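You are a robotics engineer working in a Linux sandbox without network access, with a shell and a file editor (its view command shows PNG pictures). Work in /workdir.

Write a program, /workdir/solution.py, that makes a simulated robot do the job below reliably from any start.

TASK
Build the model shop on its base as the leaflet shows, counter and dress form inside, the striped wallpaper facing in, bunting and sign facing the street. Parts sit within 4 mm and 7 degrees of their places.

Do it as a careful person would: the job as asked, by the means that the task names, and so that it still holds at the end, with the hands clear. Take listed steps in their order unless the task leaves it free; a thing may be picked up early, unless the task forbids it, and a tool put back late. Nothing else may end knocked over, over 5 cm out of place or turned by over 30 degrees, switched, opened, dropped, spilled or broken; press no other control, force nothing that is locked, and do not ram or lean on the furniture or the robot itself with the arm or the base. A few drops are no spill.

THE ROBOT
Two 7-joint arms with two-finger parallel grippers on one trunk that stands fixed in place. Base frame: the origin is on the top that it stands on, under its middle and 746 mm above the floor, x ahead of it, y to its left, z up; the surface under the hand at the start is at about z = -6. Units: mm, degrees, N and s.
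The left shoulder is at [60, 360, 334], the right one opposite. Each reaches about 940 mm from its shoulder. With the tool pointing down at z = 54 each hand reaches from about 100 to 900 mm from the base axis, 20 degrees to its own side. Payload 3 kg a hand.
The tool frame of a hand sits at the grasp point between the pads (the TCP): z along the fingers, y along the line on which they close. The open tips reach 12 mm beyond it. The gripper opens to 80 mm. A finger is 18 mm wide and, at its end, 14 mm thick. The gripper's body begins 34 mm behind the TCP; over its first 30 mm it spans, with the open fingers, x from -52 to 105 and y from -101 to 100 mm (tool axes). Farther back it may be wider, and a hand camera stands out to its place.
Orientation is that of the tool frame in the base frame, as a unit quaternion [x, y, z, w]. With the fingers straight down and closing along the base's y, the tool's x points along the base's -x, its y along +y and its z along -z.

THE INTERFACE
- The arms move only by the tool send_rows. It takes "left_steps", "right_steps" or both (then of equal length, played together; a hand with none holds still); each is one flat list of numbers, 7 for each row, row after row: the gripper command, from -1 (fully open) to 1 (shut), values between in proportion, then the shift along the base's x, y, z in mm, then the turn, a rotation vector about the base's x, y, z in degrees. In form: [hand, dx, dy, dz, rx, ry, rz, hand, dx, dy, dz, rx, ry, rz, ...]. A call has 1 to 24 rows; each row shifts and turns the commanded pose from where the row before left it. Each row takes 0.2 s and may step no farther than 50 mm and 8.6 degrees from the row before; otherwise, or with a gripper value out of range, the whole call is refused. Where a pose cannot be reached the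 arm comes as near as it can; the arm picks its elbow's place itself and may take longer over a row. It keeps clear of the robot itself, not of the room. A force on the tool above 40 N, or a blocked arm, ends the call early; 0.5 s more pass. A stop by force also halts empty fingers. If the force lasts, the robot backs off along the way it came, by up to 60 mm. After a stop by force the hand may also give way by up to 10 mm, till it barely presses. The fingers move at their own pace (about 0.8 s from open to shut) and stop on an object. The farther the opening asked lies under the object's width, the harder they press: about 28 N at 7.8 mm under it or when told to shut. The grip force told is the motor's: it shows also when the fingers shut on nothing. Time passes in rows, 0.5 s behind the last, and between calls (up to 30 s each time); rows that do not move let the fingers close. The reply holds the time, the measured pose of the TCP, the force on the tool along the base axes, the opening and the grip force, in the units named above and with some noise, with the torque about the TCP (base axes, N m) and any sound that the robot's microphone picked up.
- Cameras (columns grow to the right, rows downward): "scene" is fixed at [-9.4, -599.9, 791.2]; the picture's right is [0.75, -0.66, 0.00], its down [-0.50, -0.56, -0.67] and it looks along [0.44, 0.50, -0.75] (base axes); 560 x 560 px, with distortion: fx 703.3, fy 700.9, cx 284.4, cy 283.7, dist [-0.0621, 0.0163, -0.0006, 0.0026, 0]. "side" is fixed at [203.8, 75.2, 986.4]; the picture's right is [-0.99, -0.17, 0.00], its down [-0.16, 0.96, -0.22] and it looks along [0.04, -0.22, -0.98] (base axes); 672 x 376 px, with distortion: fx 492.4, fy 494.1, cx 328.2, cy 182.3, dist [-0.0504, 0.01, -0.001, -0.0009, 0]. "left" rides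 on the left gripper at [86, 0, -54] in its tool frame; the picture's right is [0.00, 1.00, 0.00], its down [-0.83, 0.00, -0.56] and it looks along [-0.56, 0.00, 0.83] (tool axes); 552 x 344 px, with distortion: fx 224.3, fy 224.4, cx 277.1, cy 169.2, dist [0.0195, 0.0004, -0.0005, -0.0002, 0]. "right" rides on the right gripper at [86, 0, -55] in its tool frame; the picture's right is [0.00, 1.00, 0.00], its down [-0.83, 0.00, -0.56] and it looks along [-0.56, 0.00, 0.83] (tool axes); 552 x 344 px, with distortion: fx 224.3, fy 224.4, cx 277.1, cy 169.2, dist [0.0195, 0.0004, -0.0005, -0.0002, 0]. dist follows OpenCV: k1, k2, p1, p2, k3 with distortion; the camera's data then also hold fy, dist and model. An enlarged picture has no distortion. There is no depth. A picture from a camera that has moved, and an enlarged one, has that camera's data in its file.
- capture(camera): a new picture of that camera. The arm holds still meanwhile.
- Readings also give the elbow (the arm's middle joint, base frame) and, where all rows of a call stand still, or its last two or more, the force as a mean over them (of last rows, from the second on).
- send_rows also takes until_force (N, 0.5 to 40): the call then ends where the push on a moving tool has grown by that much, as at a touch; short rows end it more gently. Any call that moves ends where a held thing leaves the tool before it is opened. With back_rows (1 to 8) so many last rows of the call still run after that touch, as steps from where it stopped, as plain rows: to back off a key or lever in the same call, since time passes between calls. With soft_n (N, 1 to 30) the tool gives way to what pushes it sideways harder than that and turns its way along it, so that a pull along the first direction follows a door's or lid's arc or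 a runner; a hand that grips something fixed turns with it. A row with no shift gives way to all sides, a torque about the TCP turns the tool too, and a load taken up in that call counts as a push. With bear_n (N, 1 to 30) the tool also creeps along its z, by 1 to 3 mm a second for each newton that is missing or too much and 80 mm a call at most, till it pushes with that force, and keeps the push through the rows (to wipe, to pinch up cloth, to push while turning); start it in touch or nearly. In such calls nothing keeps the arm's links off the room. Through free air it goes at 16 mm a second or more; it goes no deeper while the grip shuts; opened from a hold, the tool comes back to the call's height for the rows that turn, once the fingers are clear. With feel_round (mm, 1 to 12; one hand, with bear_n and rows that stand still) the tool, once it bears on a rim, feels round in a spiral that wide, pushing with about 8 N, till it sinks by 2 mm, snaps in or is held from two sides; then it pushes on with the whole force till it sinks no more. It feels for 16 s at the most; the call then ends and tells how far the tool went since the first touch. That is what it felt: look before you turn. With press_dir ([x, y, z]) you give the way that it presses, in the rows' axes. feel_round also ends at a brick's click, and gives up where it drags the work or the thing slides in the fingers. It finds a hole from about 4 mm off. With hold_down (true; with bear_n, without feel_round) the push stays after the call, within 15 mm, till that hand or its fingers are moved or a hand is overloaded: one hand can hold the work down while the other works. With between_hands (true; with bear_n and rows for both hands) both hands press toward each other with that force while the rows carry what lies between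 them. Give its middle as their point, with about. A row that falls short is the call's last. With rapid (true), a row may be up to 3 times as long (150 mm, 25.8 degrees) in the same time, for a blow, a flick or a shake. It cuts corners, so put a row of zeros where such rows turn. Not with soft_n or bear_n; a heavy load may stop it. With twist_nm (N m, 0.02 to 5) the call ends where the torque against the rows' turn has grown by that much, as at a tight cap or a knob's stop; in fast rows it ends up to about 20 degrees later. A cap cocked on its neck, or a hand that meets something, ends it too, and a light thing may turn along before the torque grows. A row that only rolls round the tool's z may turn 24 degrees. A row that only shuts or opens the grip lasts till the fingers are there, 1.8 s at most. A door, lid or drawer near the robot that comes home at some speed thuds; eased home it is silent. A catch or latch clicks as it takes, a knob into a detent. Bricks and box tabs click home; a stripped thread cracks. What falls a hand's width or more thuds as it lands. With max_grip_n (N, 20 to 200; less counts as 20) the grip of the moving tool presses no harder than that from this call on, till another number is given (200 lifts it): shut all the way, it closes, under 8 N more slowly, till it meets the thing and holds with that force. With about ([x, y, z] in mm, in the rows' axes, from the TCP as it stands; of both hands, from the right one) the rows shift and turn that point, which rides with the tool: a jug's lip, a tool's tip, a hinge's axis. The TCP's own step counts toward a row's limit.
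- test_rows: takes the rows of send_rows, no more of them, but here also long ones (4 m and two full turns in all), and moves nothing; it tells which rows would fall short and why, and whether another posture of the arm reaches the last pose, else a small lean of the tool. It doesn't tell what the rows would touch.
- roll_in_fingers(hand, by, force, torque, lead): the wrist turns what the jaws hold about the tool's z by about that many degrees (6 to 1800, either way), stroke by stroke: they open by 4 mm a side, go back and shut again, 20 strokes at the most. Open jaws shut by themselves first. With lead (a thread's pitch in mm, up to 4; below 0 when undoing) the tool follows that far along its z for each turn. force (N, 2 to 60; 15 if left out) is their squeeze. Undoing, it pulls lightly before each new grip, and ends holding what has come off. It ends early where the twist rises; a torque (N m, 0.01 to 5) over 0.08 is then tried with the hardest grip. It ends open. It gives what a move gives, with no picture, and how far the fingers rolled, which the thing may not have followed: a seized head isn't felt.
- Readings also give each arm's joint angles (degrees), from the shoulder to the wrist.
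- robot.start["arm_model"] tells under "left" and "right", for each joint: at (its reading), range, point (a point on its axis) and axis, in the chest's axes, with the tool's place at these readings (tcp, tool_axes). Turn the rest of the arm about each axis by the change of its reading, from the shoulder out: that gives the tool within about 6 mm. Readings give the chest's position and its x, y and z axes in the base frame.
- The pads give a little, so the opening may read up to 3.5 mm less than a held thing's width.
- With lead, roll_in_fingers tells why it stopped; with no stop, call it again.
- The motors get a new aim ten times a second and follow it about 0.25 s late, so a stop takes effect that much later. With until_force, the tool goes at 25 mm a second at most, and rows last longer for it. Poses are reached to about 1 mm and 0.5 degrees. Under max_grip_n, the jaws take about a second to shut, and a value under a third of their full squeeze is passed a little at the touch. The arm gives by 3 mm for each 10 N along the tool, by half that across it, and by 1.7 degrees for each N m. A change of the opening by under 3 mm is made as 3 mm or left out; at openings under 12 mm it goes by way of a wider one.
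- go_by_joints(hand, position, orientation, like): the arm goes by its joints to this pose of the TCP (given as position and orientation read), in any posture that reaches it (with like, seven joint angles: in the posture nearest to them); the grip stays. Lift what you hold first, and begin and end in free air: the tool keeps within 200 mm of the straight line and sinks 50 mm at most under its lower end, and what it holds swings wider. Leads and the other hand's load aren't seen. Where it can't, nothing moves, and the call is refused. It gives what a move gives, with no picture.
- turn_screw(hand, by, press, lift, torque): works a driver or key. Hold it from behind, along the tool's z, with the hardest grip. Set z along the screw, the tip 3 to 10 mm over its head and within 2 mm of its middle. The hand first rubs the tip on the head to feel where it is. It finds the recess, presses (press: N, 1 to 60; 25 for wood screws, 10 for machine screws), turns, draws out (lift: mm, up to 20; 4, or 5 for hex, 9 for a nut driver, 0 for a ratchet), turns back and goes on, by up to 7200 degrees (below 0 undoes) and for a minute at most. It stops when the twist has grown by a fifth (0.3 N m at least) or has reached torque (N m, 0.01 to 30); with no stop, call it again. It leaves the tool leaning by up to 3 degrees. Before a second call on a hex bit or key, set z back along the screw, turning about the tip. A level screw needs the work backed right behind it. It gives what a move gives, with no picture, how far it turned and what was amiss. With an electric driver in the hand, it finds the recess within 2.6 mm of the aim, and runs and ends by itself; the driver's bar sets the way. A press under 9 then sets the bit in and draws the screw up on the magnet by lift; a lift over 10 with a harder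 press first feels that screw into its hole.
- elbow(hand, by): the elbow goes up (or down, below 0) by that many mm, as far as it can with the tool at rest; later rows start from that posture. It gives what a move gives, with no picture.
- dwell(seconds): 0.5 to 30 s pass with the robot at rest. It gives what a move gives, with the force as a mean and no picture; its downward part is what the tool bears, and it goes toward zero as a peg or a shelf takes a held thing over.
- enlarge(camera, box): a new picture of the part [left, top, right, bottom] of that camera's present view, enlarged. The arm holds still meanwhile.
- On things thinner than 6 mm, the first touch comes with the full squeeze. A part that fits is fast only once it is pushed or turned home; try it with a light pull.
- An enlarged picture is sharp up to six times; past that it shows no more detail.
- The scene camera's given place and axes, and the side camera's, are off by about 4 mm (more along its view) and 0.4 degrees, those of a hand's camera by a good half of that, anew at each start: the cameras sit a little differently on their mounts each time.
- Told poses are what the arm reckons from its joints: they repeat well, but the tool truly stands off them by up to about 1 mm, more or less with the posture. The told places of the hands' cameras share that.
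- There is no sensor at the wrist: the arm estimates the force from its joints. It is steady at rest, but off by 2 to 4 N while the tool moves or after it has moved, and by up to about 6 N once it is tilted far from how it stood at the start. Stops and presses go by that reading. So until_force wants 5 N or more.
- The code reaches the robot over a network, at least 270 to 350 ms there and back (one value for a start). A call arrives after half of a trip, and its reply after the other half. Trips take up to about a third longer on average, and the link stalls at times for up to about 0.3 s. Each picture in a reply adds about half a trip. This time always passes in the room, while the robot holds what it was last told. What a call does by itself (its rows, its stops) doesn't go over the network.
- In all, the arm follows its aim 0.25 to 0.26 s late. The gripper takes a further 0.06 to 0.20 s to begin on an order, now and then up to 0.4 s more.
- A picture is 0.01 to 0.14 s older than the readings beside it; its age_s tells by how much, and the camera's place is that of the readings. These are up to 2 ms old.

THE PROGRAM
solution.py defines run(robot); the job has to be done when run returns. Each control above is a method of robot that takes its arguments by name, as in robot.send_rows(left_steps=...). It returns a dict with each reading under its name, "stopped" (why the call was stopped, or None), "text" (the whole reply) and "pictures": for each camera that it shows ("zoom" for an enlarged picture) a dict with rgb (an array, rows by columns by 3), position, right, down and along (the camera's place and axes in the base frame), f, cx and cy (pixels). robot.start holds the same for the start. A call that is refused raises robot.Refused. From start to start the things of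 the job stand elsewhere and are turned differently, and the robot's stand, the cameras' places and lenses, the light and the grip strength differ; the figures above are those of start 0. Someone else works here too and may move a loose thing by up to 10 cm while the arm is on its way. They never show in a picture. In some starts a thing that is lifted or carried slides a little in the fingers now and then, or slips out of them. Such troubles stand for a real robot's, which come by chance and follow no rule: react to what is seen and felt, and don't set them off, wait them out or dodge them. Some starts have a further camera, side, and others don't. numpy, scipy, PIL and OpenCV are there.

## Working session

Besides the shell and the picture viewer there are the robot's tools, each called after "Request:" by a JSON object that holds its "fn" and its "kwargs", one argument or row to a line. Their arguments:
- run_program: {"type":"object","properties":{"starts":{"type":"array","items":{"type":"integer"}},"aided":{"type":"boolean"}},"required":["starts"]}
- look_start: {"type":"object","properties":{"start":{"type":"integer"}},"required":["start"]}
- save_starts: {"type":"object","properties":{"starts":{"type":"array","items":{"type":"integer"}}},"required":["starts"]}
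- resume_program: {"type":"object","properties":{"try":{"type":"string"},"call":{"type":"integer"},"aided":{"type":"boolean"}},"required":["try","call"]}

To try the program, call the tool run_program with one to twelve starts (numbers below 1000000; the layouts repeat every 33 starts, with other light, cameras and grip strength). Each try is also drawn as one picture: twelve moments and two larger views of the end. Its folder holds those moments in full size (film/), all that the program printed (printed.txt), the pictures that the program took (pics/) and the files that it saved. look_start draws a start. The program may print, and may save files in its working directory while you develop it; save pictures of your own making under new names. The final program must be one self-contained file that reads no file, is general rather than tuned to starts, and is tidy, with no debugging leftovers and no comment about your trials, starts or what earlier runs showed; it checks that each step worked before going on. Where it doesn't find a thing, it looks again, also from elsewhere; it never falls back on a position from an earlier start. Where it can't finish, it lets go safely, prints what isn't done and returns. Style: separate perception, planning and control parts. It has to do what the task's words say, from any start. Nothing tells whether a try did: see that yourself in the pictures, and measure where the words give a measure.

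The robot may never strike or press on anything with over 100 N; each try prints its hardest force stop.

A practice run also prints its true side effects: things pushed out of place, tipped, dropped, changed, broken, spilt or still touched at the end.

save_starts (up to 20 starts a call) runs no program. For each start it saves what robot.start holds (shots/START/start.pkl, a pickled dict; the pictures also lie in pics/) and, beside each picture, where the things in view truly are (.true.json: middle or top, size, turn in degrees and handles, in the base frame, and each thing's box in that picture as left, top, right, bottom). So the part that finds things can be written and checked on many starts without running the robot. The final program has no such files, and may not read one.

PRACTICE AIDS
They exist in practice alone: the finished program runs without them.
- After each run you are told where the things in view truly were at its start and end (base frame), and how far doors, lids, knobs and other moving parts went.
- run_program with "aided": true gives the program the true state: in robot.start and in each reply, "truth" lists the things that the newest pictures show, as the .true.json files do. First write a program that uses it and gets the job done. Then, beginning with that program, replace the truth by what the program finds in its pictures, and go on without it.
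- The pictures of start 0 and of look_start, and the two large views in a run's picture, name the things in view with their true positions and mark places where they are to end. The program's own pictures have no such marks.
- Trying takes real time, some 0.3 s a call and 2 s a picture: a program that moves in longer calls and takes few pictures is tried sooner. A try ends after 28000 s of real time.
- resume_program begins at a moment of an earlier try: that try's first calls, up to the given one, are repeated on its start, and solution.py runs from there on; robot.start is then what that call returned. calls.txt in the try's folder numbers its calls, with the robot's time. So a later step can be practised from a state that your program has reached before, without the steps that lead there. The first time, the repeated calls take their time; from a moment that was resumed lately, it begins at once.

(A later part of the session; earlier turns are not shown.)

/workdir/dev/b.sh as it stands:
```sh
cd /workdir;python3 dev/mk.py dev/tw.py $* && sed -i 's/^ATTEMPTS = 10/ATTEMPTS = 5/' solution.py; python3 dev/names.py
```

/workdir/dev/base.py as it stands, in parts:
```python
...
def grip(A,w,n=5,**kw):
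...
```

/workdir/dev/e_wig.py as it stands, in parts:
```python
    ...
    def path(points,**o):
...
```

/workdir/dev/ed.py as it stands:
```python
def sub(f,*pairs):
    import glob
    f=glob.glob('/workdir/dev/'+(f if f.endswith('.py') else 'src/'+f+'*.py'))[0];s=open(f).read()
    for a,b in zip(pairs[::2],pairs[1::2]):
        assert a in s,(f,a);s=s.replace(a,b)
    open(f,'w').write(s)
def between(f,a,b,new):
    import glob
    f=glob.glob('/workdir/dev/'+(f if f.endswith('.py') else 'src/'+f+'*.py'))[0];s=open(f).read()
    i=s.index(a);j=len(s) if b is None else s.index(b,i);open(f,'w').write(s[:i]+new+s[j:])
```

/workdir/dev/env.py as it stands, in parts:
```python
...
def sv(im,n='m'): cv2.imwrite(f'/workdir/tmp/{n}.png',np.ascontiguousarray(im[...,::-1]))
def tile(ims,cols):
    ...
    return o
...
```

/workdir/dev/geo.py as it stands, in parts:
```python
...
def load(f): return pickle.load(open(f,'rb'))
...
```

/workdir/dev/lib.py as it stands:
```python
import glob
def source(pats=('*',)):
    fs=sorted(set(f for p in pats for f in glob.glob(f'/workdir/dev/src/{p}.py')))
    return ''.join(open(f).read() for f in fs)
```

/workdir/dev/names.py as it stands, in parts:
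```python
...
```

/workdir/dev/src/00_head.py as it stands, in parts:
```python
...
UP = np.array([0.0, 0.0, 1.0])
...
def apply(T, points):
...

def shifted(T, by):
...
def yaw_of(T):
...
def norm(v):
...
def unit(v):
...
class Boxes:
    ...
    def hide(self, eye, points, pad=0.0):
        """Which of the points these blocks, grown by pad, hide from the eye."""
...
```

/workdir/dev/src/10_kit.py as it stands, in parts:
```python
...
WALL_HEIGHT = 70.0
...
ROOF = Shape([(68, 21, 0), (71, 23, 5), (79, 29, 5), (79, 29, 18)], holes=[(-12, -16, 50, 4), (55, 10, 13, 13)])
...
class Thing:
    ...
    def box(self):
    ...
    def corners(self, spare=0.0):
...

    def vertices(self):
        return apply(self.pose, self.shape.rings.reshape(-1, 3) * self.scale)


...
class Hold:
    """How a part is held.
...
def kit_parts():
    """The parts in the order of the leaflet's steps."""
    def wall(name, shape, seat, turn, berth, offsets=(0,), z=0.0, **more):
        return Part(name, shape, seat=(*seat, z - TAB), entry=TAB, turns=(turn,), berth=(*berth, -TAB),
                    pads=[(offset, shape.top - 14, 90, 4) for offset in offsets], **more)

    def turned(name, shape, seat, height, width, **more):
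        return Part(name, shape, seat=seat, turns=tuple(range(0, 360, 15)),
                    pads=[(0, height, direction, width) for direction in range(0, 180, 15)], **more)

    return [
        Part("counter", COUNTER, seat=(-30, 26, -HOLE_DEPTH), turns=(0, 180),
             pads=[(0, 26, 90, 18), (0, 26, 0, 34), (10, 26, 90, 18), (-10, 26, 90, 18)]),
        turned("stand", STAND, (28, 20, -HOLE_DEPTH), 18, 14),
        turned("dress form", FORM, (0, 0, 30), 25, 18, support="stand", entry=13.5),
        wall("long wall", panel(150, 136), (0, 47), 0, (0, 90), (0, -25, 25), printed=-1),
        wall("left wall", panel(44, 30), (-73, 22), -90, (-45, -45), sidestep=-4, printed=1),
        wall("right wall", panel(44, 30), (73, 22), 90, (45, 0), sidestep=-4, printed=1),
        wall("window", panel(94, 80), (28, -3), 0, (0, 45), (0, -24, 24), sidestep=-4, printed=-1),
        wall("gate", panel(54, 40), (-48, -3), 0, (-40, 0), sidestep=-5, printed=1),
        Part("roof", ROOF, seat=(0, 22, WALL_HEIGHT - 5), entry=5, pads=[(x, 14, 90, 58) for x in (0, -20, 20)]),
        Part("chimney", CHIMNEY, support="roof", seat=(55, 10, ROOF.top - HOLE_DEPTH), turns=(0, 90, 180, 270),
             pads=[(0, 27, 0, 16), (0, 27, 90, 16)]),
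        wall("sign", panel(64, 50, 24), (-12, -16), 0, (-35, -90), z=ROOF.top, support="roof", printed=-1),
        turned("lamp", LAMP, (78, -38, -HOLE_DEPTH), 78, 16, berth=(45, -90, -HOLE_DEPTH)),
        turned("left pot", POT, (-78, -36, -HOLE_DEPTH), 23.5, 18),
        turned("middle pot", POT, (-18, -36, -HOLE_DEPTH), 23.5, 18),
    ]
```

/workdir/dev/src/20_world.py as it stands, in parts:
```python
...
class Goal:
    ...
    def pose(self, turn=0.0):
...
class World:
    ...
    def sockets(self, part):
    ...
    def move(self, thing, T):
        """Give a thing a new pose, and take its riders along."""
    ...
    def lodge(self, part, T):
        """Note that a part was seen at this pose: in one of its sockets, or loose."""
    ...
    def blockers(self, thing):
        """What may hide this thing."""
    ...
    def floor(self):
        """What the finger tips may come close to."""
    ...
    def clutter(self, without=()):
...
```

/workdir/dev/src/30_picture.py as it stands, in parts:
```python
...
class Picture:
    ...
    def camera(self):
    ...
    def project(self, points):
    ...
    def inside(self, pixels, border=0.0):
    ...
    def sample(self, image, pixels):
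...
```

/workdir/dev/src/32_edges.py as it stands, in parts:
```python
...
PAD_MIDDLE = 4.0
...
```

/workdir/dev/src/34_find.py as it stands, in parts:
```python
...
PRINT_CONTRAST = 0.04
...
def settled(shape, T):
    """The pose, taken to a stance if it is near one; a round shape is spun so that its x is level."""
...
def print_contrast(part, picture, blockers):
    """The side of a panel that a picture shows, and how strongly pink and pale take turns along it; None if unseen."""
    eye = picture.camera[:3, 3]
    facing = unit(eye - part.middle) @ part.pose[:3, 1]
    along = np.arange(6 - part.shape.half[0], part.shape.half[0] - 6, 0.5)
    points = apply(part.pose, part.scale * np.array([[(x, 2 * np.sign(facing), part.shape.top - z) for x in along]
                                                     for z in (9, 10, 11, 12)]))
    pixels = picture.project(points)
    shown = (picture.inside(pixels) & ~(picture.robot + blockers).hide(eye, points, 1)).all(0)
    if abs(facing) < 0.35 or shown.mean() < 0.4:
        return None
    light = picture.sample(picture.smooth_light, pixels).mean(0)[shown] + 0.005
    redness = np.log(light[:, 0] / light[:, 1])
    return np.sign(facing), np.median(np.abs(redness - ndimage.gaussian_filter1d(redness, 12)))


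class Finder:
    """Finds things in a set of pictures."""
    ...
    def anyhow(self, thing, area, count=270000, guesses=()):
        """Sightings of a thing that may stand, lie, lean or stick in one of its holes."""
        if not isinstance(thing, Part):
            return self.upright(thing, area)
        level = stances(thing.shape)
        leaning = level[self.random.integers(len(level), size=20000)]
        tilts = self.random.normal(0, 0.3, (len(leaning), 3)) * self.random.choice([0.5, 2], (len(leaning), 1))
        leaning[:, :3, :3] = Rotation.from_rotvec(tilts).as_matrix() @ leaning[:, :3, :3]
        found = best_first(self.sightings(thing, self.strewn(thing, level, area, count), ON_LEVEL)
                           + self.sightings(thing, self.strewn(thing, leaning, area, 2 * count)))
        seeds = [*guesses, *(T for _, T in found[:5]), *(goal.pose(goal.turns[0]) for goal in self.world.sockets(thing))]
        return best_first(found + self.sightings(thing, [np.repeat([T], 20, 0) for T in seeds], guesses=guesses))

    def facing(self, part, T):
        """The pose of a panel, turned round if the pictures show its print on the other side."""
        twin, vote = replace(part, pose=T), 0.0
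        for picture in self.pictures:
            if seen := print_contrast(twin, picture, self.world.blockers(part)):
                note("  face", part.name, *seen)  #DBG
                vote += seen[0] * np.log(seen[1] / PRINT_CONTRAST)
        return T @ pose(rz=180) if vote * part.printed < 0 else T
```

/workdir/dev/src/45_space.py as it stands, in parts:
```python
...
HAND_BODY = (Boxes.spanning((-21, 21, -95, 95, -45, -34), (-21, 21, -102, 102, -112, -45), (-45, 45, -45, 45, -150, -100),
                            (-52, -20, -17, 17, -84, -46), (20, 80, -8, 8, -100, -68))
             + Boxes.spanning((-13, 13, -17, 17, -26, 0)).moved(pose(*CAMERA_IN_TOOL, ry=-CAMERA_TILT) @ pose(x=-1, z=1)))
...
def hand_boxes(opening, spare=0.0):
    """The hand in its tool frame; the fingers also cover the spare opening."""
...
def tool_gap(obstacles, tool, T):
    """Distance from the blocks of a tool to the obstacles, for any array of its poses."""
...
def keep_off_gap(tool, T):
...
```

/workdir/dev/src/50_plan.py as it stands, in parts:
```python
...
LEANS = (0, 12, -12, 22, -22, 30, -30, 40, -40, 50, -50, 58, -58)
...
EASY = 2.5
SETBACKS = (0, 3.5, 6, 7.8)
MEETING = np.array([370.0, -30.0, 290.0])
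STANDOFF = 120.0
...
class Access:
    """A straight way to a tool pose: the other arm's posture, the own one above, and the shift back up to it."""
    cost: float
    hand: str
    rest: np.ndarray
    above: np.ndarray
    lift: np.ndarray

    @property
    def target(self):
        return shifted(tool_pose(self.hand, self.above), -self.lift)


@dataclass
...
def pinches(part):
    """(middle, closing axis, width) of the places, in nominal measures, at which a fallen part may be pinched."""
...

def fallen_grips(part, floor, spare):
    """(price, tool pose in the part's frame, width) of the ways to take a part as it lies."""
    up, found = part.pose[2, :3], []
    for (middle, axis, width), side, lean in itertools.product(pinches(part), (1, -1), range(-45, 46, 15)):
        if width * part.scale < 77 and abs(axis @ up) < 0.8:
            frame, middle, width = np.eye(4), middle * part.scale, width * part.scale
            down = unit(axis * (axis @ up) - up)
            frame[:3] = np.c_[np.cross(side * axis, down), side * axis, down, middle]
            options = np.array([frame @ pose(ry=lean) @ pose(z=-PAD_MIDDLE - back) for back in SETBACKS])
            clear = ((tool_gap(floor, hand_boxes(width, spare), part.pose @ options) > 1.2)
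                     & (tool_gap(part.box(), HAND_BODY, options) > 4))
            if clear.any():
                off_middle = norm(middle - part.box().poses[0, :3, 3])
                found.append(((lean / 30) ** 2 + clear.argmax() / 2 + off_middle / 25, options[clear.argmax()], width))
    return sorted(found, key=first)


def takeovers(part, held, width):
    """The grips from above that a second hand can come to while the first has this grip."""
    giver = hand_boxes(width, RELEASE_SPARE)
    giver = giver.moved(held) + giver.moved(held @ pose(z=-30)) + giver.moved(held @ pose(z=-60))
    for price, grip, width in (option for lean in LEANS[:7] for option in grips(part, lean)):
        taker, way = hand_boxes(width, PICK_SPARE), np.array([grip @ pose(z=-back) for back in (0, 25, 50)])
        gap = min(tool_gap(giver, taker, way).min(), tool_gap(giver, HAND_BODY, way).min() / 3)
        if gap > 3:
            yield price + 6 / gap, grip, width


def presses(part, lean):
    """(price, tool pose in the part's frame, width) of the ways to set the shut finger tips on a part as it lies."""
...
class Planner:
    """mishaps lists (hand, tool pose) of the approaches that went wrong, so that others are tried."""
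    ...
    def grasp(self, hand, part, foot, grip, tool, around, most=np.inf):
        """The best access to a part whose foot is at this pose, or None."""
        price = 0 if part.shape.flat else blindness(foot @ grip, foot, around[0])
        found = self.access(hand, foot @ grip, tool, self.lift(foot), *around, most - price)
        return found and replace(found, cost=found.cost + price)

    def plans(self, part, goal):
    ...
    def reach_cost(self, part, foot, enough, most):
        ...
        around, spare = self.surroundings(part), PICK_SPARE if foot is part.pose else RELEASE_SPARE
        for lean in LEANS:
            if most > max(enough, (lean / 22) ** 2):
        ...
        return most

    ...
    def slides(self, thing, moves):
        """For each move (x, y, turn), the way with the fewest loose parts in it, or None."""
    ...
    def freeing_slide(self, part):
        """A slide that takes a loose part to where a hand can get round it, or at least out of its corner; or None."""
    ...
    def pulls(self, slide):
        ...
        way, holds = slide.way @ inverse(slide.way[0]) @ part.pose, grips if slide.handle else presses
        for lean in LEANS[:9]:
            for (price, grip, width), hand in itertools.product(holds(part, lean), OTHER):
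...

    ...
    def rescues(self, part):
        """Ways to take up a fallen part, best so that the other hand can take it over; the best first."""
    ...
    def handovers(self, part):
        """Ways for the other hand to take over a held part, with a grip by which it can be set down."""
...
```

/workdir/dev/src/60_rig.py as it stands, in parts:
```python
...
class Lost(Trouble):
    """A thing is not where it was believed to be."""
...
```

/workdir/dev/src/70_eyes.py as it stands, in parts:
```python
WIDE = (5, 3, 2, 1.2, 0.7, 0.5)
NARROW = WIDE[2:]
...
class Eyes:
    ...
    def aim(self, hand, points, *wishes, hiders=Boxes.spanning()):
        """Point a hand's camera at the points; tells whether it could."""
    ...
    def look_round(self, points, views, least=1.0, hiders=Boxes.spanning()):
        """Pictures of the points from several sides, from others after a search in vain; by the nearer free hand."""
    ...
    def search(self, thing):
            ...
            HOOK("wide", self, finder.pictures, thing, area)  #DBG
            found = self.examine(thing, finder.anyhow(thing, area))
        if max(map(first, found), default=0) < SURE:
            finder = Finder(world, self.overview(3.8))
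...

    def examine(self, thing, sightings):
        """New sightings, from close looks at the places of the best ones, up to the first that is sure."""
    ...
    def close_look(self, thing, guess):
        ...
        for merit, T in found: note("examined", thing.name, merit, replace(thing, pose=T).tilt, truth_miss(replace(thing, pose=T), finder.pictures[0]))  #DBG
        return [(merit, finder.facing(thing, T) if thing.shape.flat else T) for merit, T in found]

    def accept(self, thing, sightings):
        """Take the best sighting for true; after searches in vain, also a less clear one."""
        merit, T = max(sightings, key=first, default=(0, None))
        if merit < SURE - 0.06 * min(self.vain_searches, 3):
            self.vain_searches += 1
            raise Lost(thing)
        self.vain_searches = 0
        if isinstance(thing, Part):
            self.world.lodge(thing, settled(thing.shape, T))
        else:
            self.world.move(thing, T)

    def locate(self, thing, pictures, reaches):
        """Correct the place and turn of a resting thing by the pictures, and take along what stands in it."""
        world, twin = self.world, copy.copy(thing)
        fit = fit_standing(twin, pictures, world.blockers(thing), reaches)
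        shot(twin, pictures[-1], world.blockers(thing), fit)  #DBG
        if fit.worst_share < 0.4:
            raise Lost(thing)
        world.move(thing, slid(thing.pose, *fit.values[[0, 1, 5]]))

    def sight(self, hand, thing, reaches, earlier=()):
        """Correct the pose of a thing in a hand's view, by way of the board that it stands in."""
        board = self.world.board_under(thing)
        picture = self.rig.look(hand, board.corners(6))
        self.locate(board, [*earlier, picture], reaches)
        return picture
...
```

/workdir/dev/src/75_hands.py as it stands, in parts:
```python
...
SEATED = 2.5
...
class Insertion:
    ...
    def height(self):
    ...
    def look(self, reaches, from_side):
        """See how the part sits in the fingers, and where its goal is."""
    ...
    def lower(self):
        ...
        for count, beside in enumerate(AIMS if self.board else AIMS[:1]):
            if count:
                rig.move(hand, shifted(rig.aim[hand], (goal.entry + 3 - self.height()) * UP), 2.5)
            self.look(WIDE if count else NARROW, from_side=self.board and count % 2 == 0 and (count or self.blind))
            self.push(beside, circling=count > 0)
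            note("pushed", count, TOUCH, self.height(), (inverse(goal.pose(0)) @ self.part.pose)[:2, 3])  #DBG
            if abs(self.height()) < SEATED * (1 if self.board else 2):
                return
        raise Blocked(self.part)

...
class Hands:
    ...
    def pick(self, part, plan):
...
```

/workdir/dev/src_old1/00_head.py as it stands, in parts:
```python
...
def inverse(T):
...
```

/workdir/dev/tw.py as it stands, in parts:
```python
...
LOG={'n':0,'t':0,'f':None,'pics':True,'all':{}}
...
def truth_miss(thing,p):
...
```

View /workdir/tmp/m.png

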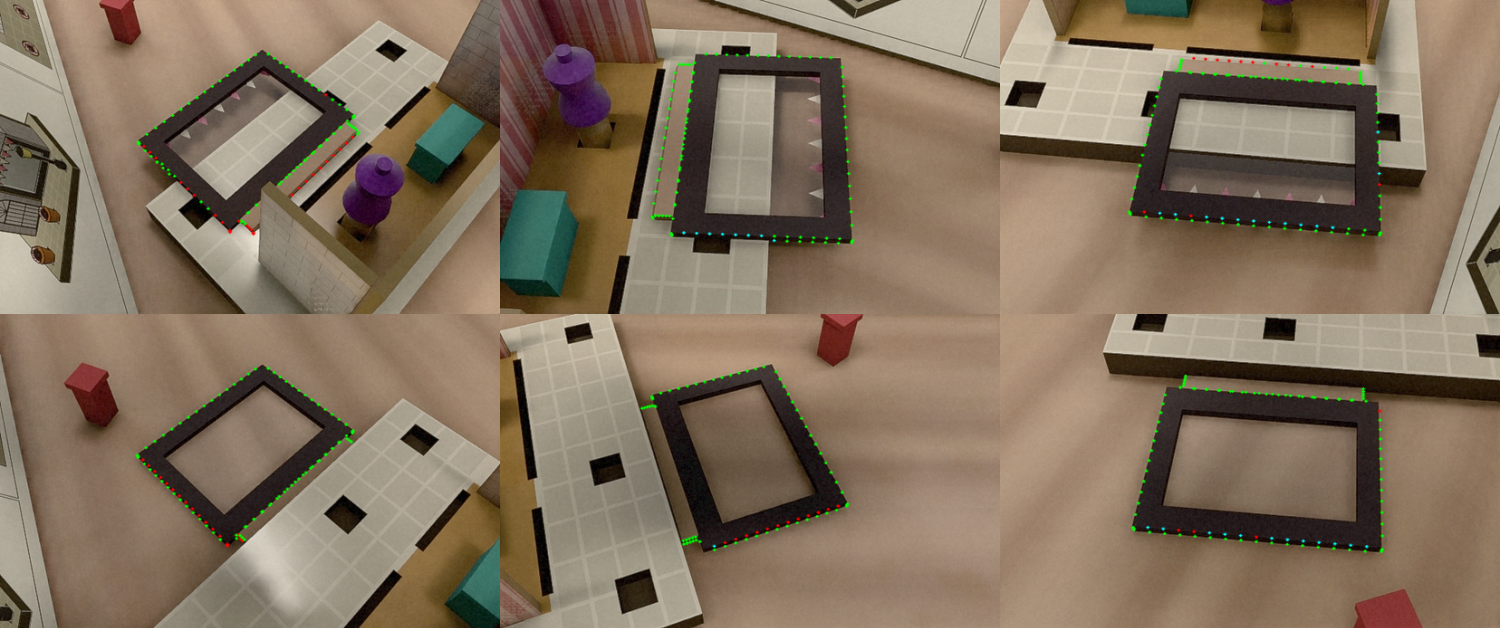

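```bash
cd /workdir && cat > tmp/faces.py <<'E'
exec(open('/workdir/dev/env.py').read())
best={}
for f in glob.glob('runs/034_start1[56]/look*.pkl'):
    d=pickle.load(open(f,'rb'))
    if d['kind']!='close': continue
    W,P,th,d=look(f)
    for part in W.parts:
        if not part.shape.flat or not part.carrier or part is th or part.name=='right wall': continue
        for p in P:
            eye=p.camera[:3,3];fa=unit(eye-part.middle)@part.pose[:3,1]
            xs=np.arange(-30,30,.25);zs=np.arange(0,30,.25)
            pts=apply(part.pose,part.scale*np.stack(np.broadcast_arrays(xs[None],2*np.sign(fa),part.shape.top-zs[:,None]),-1))
            c=pts[::8,::8];sh=(p.inside(p.project(c))&~(p.robot+W.blockers(part)).hide(eye,c,0)).mean()
            sc=abs(fa)*sh**2*p.focal/norm(eye-part.middle);k=(part.name,np.sign(fa))
            if sc>best.get(k,(0,))[0]: best[k]=(sc,p.sample(p.rgb,p.project(pts)))
ims=[]
for s in (-1,1):
  for n in ('long wall','left wall','window','gate','sign'):
    im=(255*(best[n,s][1]/255)**.6).astype('u1').copy()
    for z in range(0,30,5): cv2.line(im,(0,z*4),(6,z*4),(0,255,0))
    ims.append(im)
sv(tile(ims,5))
E
python3 tmp/faces.py
```

```text
(no output)
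```

View /workdir/tmp/m.png

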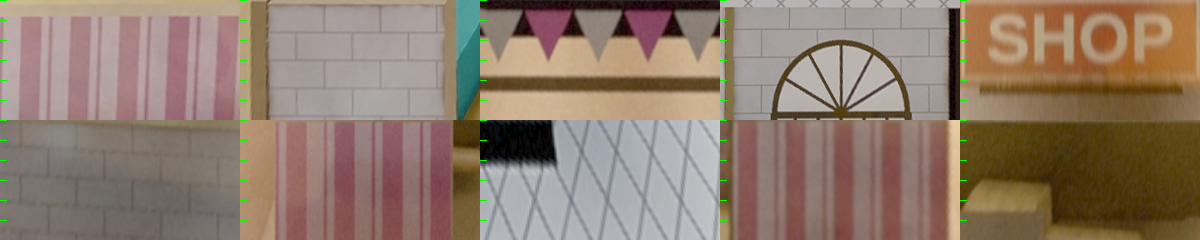

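```bash
cd /workdir && cat > tmp/p3.py <<'E'
import sys;sys.path.insert(0,'/workdir/dev')
from ed import *
sub('34_','''    points = apply(part.pose, part.scale * np.array([[(x, 2 * np.sign(facing), part.shape.top - z) for x in along]
                                                     for z in (9, 10, 11, 12)]))
''','''    heights = part.shape.top - np.arange(4) - (4 if part.shape.top > WALL_HEIGHT else 10)
    points = apply(part.pose, part.scale * np.array([[(x, 2 * np.sign(facing), z) for x in along] for z in heights]))
''','[shown] + 0.005','[shown] + 0.01',
'''        seeds = [*guesses, *(T for _, T in found[:5]), *(goal.pose(goal.turns[0]) for goal in self.world.sockets(thing))]
''','''        guesses = [*guesses, *(goal.pose(goal.turns[0]) for goal in self.world.sockets(thing))]
        seeds = [*guesses, *(T for _, T in found[:5])]
''')
between('34_','\n    def facing(self',None,'')
sub('70_','''        return [(merit, finder.facing(thing, T) if thing.shape.flat else T) for merit, T in found]
''','''        return found
''','''        merit, T = max(sightings, key=first, default=(0, None))
''','''        seated = getattr(thing, "placed", False)
        merit, T = max(((merit + 0.25 * (seated and norm((T - thing.pose)[:3, 3]) < 3), T) for merit, T in sightings),
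                       key=first, default=(0, None))
''','''        """Take the best sighting for true; after searches in vain, also a less clear one."""''','''        """Take the best sighting for true; also a less clear one after searches in vain, or where it was seated."""''',
'''        self.vain_searches = 0
        if isinstance(thing, Part):
            self.world.lodge(thing, settled(thing.shape, T))
        else:
            self.world.move(thing, T)
''','''        if isinstance(thing, Part):
            self.world.lodge(thing, settled(thing.shape, self.facing(thing, T) if thing.printed else T))
        else:
            self.world.move(thing, T)
        self.vain_searches = 0

    def facing(self, part, T):
        """The pose of a panel, turned round if its print is seen to be on the other side."""
        twin, blockers = replace(part, pose=T), self.world.blockers(part)
        views = [(yaw_of(T @ pose(rz=side)), 15 - 30 * abs(T[2, 1]), 220) for side in (90, -90)]
        pictures = self.look_round(twin.corners()[1::2], views, hiders=blockers, spare=30)
        faces = [face for picture in pictures if (face := print_contrast(twin, picture, blockers))]
        for face in faces: note("  face", part.name, *face)  #DBG
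        if not faces:
            self.vain_searches += 1
            raise Lost(part)
        vote = sum(side * np.clip(np.log(contrast / PRINT_CONTRAST), -1, 2) for side, contrast in faces)
        return T @ pose(rz=180) if vote * part.printed < 0 else T
''','''            found = self.examine(thing, finder.anyhow(thing, area))
''','''            found = self.examine(thing, [(0, thing.pose)] * getattr(thing, "placed", False) + finder.anyhow(thing, area))
''')
sub('70_','twin.corners()[1::2], views, hiders=blockers, spare=30)','twin.corners(3), views, hiders=blockers)')
sub('10_','''    def vertices(self):''','''    @property
    def placed(self):
        return False

    def vertices(self):''','''(-45, -45), sidestep''','''(-45, -45), (0, -10, 10), sidestep''','''(45, 0), sidestep''','''(45, 0), (0, -10, 10), sidestep''',
'''(-40, 0), sidestep''','''(-40, 0), (0, -14, 14), sidestep''','''(-35, -90), z=ROOF.top, support="roof", printed=-1),''','''(-35, -90), (0, -18, 18), ROOF.top, support="roof", printed=-1),''')
sub('70_','''        seated = getattr(thing, "placed", False)
        merit, T = max(((merit + 0.25 * (seated and norm((T - thing.pose)[:3, 3]) < 3), T) for merit, T in sightings),
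                       key=first, default=(0, None))
''','''        sightings = [(merit + 0.25 * (thing.placed and norm((T - thing.pose)[:3, 3]) < 3), T) for merit, T in sightings]
        merit, T = max(sightings, key=first, default=(0, None))
''','getattr(thing, "placed", False)','thing.placed')
between('50_','def fallen_grips(','def takeovers(','''def fallen_grips(part, floor, spare):
    """(price, tool pose in the part's frame, width) of the ways to take a part as it lies."""
    up, found = part.pose[2, :3], []
    for (middle, axis, width), side, aside in itertools.product(pinches(part), (1, -1), (0, 6, -6)):
        if width * part.scale < 77 and abs(axis @ up) < 0.8:
            frame, middle, width = np.eye(4), middle * part.scale, width * part.scale
            down = unit(axis * (axis @ up) - up)
            frame[:3] = np.c_[np.cross(side * axis, down), side * axis, down, middle]
            options = frame @ pose(aside) @ PINCH_POSES
            clear = ((tool_gap(floor, hand_boxes(width, spare), part.pose @ options) > 1.2)
                     & (tool_gap(part.box(), HAND_BODY, options) > 4))
            price = norm(middle - part.box().poses[0, :3, 3]) / 25 + abs(aside) / 2
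            found += [(price + (lean / 30) ** 2 + free.argmax() / 2, poses[free.argmax()], width)
                      for lean, poses, free in zip(PINCH_LEANS, options, clear)
                      if free.any() and pads_meet(poses[free.argmax()], middle)]
    return sorted(found, key=first)


''')
sub('50_','''SETBACKS = (0, 3.5, 6, 7.8)
''','''PINCH_LEANS = (0, 15, -15, 30, -30, 45, -45, 54, -54, 62, -62)
PINCH_POSES = np.array([[pose(ry=lean) @ pose(z=-PAD_MIDDLE - back) for back in (0, 3.5, 6, 7.8)]
                        for lean in PINCH_LEANS])
''','pads_meet(poses[free.argmax()], middle)]','apply(inverse(poses[free.argmax()]), middle)[2] < 12]','for lean in LEANS[:9]:','for lean in LEANS:')
sub('75_','''            if count:
                rig.move(hand, shifted(rig.aim[hand], (goal.entry + 3 - self.height()) * UP), 2.5)
            self.look(WIDE if count else NARROW, from_side=self.board and count % 2 == 0 and (count or self.blind))
''','''            if count:
                puzzling = abs(self.height() - goal.entry) > SEATED
                rig.move(hand, shifted(rig.aim[hand], (goal.entry + 3) * UP), 2.5)
                self.look(WIDE, from_side=puzzling or count % 2 == 0)
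            else:
                self.look(NARROW, from_side=self.board and self.blind)
''')
E
python3 tmp/p3.py && bash dev/b.sh && cat > tmp/t1.py <<'E'
exec(open('/workdir/dev/env.py').read())
note=lambda *a:None
def found(run,n):
    W,P,th,d=look(f'runs/{run}/look{n:02d}.pkl');LOG['truth']=d['truth']
    m,T=Finder(W,P).anyhow(th,d['area'],*{'close':[60000],'wide':[]}[d['kind']])[0];W.lodge(th,settled(th.shape,T));print(run,n,th.name,round(m,2),th.carrier,truth_miss(th,P[0]));return W,P,th
found('034_start17',22);found('034_start19',14);found('034_start19',39)
for r,n in(('034_start19',49),('034_start19',51),('034_start17',57),('034_start17',42),('034_start19',43)):
    W,P,th=found(r,n);print([np.round(print_contrast(th,p,W.blockers(th)),3) for p in P])
for r,n in(('034_start17',14),('034_start17',88),('034_start15',8),('034_start17',71)):
    W,P,th=found(r,n);t=time.time();R=Planner(W).rescues(th);print('  rescues',[(round(p.cost,1),p.pick.hand,p.grip[:3,3].round()) for p in R[:2]],round(time.time()-t))
    if R:
        th.hold=Hold(R[0].pick.hand,inverse(R[0].grip),R[0].width,th.pose);th.pose=shifted(th.pose,R[0].pick.lift);t=time.time();H=Planner(W).handovers(th);print('  hand',[round(p.cost,1) for p in H],round(time.time()-t))
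    else: t=time.time();s=Planner(W).freeing_slide(th);print('  slide',s and (s.way[-1]-s.way[0])[:2,3],round(time.time()-t))
E
python3 tmp/t1.py; ls dev
```

```text
034_start17 22 long wall 1.02 base [-0.9  0.1 -0.4] tilt 0
034_start19 14 dress form 0.93 stand [ 0.5  0.3 -1.1] tilt 0
034_start19 39 long wall 1.03 base [ 0.3  0.1 -0.4] tilt 0
034_start19 49 window 1.04 None [0.5 0.6 0.4] tilt 90
[array([1.  , 0.01]), array([1.  , 0.01]), array([1.  , 0.01])]
034_start19 51 window 1.01 None [-0.   0.1  0.2] tilt 90
[array([-1.  ,  0.01]), array([-1.  ,  0.01]), array([-1.  ,  0.01])]
034_start17 57 sign 0.94 None [-0.5  0.1  0.9] tilt 90
[array([-1.  ,  0.15]), array([-1.  ,  0.24]), array([-1.  ,  0.42])]
034_start17 42 right wall 0.93 None [-0.6  0.4 -0.3] tilt 104
[array([1.  , 0.19]), array([1.  , 0.22]), array([1.  , 0.18])]
034_start19 43 right wall 0.94 None [0.4 1.  0.2] tilt 94
[array([1., 0.]), array([1., 0.]), array([1., 0.])]
034_start17 14 stand 0.87 None [0.1 0.4 0.1] tilt 90
  rescues [] 0
  slide None 65
034_start17 88 middle pot 0.9 None [-0.6 -0.1 -0.3] tilt 81
  rescues [] 0
  slide None 54
034_start15 8 stand 0.68 None [ 0.9 -0.6 -0.4] tilt 90
  rescues [] 0
  slide None 36
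034_start17 71 sign 0.89 None [ 0.6 -0.4 -0.7] tilt 90
  rescues [(np.float64(5.9), 'right', array([34., 12., 20.])), (np.float64(5.9), 'left', array([-34.,  12.,  20.]))] 1
  hand [np.float64(6.9), np.float64(7.4), np.float64(7.5), np.float64(7.6), np.float64(8.0), np.float64(8.0), np.float64(8.1), np.float64(8.2)] 1
b.sh
ba2.py
ba_base.py
base.py
cl.py
cs.py
e_build.py
e_drop.py
e_fine.py
e_probe.py
e_probe2.py
e_probe3.py
e_profile.py
e_survey.py
e_truth.py
e_two.py
e_wig.py
ed.py
env.py
ex.py
feas.py
feas.sh
geo.py
kin0.py
lg.py
lg.sh
lib.py
lk.py
mk.py
mont.py
names.py
pics.py
plot.py
plotlay.py
pushes.py
show.py
src
src_bak32
src_old1
sv.py
t_find.py
truths.py
tw.py
```

```bash
cd /workdir && grep -n -B2 -A3 "^KEEP_OFF\|^POST_BALLS" dev/src/40_kin.py && cat > tmp/t2.py <<'E'
exec(open('/workdir/dev/env.py').read())
note=lambda *a:None
import collections
def found(run,n):
    W,P,th,d=look(f'runs/{run}/look{n:02d}.pkl');LOG['truth']=d['truth']
    m,T=Finder(W,P).anyhow(th,d['area'],*{'close':[60000],'wide':[]}[d['kind']])[0];W.lodge(th,settled(th.shape,T));return W,P,th
def why(W,th,opts):
    cl,fl=W.clutter([th]),W.floor();rows=[]
    for price,grip,width,spare in opts:
        tool=hand_boxes(width,spare);T=th.pose@grip
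        g=(keep_off_gap(tool,T),tool_gap(fl,tool,T),tool_gap(cl,tool[:8],T),tool_gap(cl,tool[8:],T))
        rows.append((min(g[0],g[1]-1.2,g[2]-1.2,g[3]-2.5),np.round(g,1),round(width),T[:3,2],T[:3,0]))
    print(th.name,th.middle,th.pose[:3,2],len(rows))
    for r in sorted(rows,key=lambda r:-r[0])[:3]: print('    ',*r[1:])
for r,n in(('034_start17',14),('034_start17',88),('034_start15',8)):
    W,P,th=found(r,n)
    why(W,th,[(*o,6) for o in fallen_grips(th,W.floor(),6)])
    why(W,th,[(*o,0) for l in LEANS for o in presses(th,l)])
    moves = [(*apply(pose(rz=heading), (length, 0, 0))[:2], 0) for length in (35, 60, 90, 120) for heading in range(0, 360, 30)]
    print('  slides',sum(s is not None for s in Planner(W).slides(th,moves)))
E
python3 tmp/t2.py
```

```text
31-BALL_RADIUS = np.array([ball[3] for balls in LINK_BALLS.values() for ball in balls], float)
32-# The mast between the arms, which leans back.
33:POST_BALLS = np.array([(-0.3 * (z - 100), 0, z, 32) for z in range(185, 900, 45)], float)
34-# The zones round the feet of the arms and of the mast, out of which the robot keeps its hands.
35:KEEP_OFF = np.array([(60, y, z, radius) for y in (-360, 360)
36-                     for z, radius in ((25, 95), (65, 103), (95, 103), (125, 103), (165, 90), (210, 78))]
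37-                    + [(0, 0, z, radius) for z, radius in ((15, 50), (50, 42), (80, 40), (110, 40), (145, 32))], float)
38-
stand [ 152.85 -331.37    2.89] [ 0.64  0.77 -0.01] 30
     [-43.9   2.2  82.1  41.7] 13 [ 0. -0. -1.] [0.64 0.77 0.  ]
     [-49.8   2.2  86.   44.6] 13 [ 0. -0. -1.] [0.64 0.77 0.  ]
     [-55.7   2.2  90.   50. ] 13 [ 0. -0. -1.] [0.64 0.77 0.  ]
stand [ 152.85 -331.37    2.89] [ 0.64  0.77 -0.01] 156
     [-22.4 -12.7 119.3  55.3] 0 [-0.77  0.   -0.64] [ 0.64 -0.   -0.77]
     [-25.2 -12.7 105.6  36.6] 0 [-0.66 -0.38 -0.64] [ 0.56  0.32 -0.77]
     [-26.2   9.4 119.2  54. ] 0 [-0.85  0.   -0.53] [-0.53  0.    0.85]
  slides 24
middle pot [ 352.58 -254.91   18.28] [ 0.47 -0.87  0.15] 126
     [102.2   1.5   9.3  -9.2] 18 [ 0.39 -0.71 -0.59] [ 0.28 -0.52  0.81]
     [102.2   1.3  15.6  -9.2] 18 [ 0.24 -0.44 -0.87] [-0.41  0.76 -0.5 ]
     [102.2   1.3  15.6  -9.2] 18 [ 0.24 -0.44 -0.87] [ 0.41 -0.76  0.5 ]
middle pot [ 352.58 -254.91   18.28] [ 0.47 -0.87  0.15] 156
     [132.3  22.   -4.9   9.6] 0 [-0.   -0.85 -0.53] [-0.   -0.53  0.85]
     [128.5   6.2  -5.4   3.7] 0 [-0.   -0.77 -0.64] [ 0.    0.64 -0.77]
     [128.5  22.7  -5.4   3.7] 0 [-0.   -0.77 -0.64] [-0.   -0.64  0.77]
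  slides 19
stand [208.15 114.57  20.41] [ 0.26 -0.97 -0.01] 150
     [ 8.4  2.3 -4.6 13.4] 14 [ 0.18 -0.68 -0.71] [ 0.18 -0.68  0.71]
     [33.8  2.1 -4.7 -0.3] 14 [ 0.13 -0.48 -0.87] [-0.22  0.84 -0.5 ]
     [34.7  2.1 -4.7 -0.3] 14 [ 0.13 -0.48 -0.87] [ 0.22 -0.84  0.5 ]
stand [208.15 114.57  20.41] [ 0.26 -0.97 -0.01] 156
     [61.2 16.3 -3.9  1. ] 0 [ 0.  0. -1.] [-0.87 -0.5  -0.  ]
     [61.2 16.3 -3.9  1. ] 0 [-0. -0. -1.] [ 0.87  0.5  -0.  ]
     [55.5 17.9 -4.2  1.3] 0 [ 0.21  0.   -0.98] [-0.98  0.   -0.21]
  slides 14
```

```bash
cd /workdir && ls && wc -l dev/src/* && cat dev/b.sh dev/mk.py && ls runs | tail -15
```

```text
dev
pics
runs
shots
solution.py
start0
tmp
   140 dev/src/00_head.py
   170 dev/src/10_kit.py
   144 dev/src/20_world.py
    56 dev/src/30_picture.py
   245 dev/src/32_edges.py
   243 dev/src/34_find.py
    58 dev/src/36_table.py
    92 dev/src/40_kin.py
   144 dev/src/45_space.py
   428 dev/src/50_plan.py
   145 dev/src/60_rig.py
    69 dev/src/65_motion.py
   258 dev/src/70_eyes.py
   218 dev/src/75_hands.py
   164 dev/src/80_job.py
  2574 total
cd /workdir;python3 dev/mk.py dev/tw.py $* && sed -i 's/^ATTEMPTS = 10/ATTEMPTS = 5/' solution.py; python3 dev/names.py
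# python3 dev/mk.py exp.py  -> solution.py = src + tw + exp ; no args -> clean
import sys,re;sys.path.insert(0,'/workdir/dev')
from lib import source
s=source()
if len(sys.argv)==1:
    s=''.join(l for l in s.splitlines(True) if not l.rstrip().endswith('#DBG'))
    s=re.sub(r'\n+(# =====+\n# )',r'\n\n\n\1',s);s=re.sub(r'\n{4,}','\n\n\n',s).rstrip()+'\n'
for f in sys.argv[1:]: s+='\n'+open(f).read()
compile(s,'s','exec');open('/workdir/solution.py','w').write(s)
031_start0
031_start11
031_start15
031_start18
032_start10
032_start9
033_start10
033_start11
033_start12
033_start13
033_start18
034_start15
034_start16
034_start17
034_start19
```

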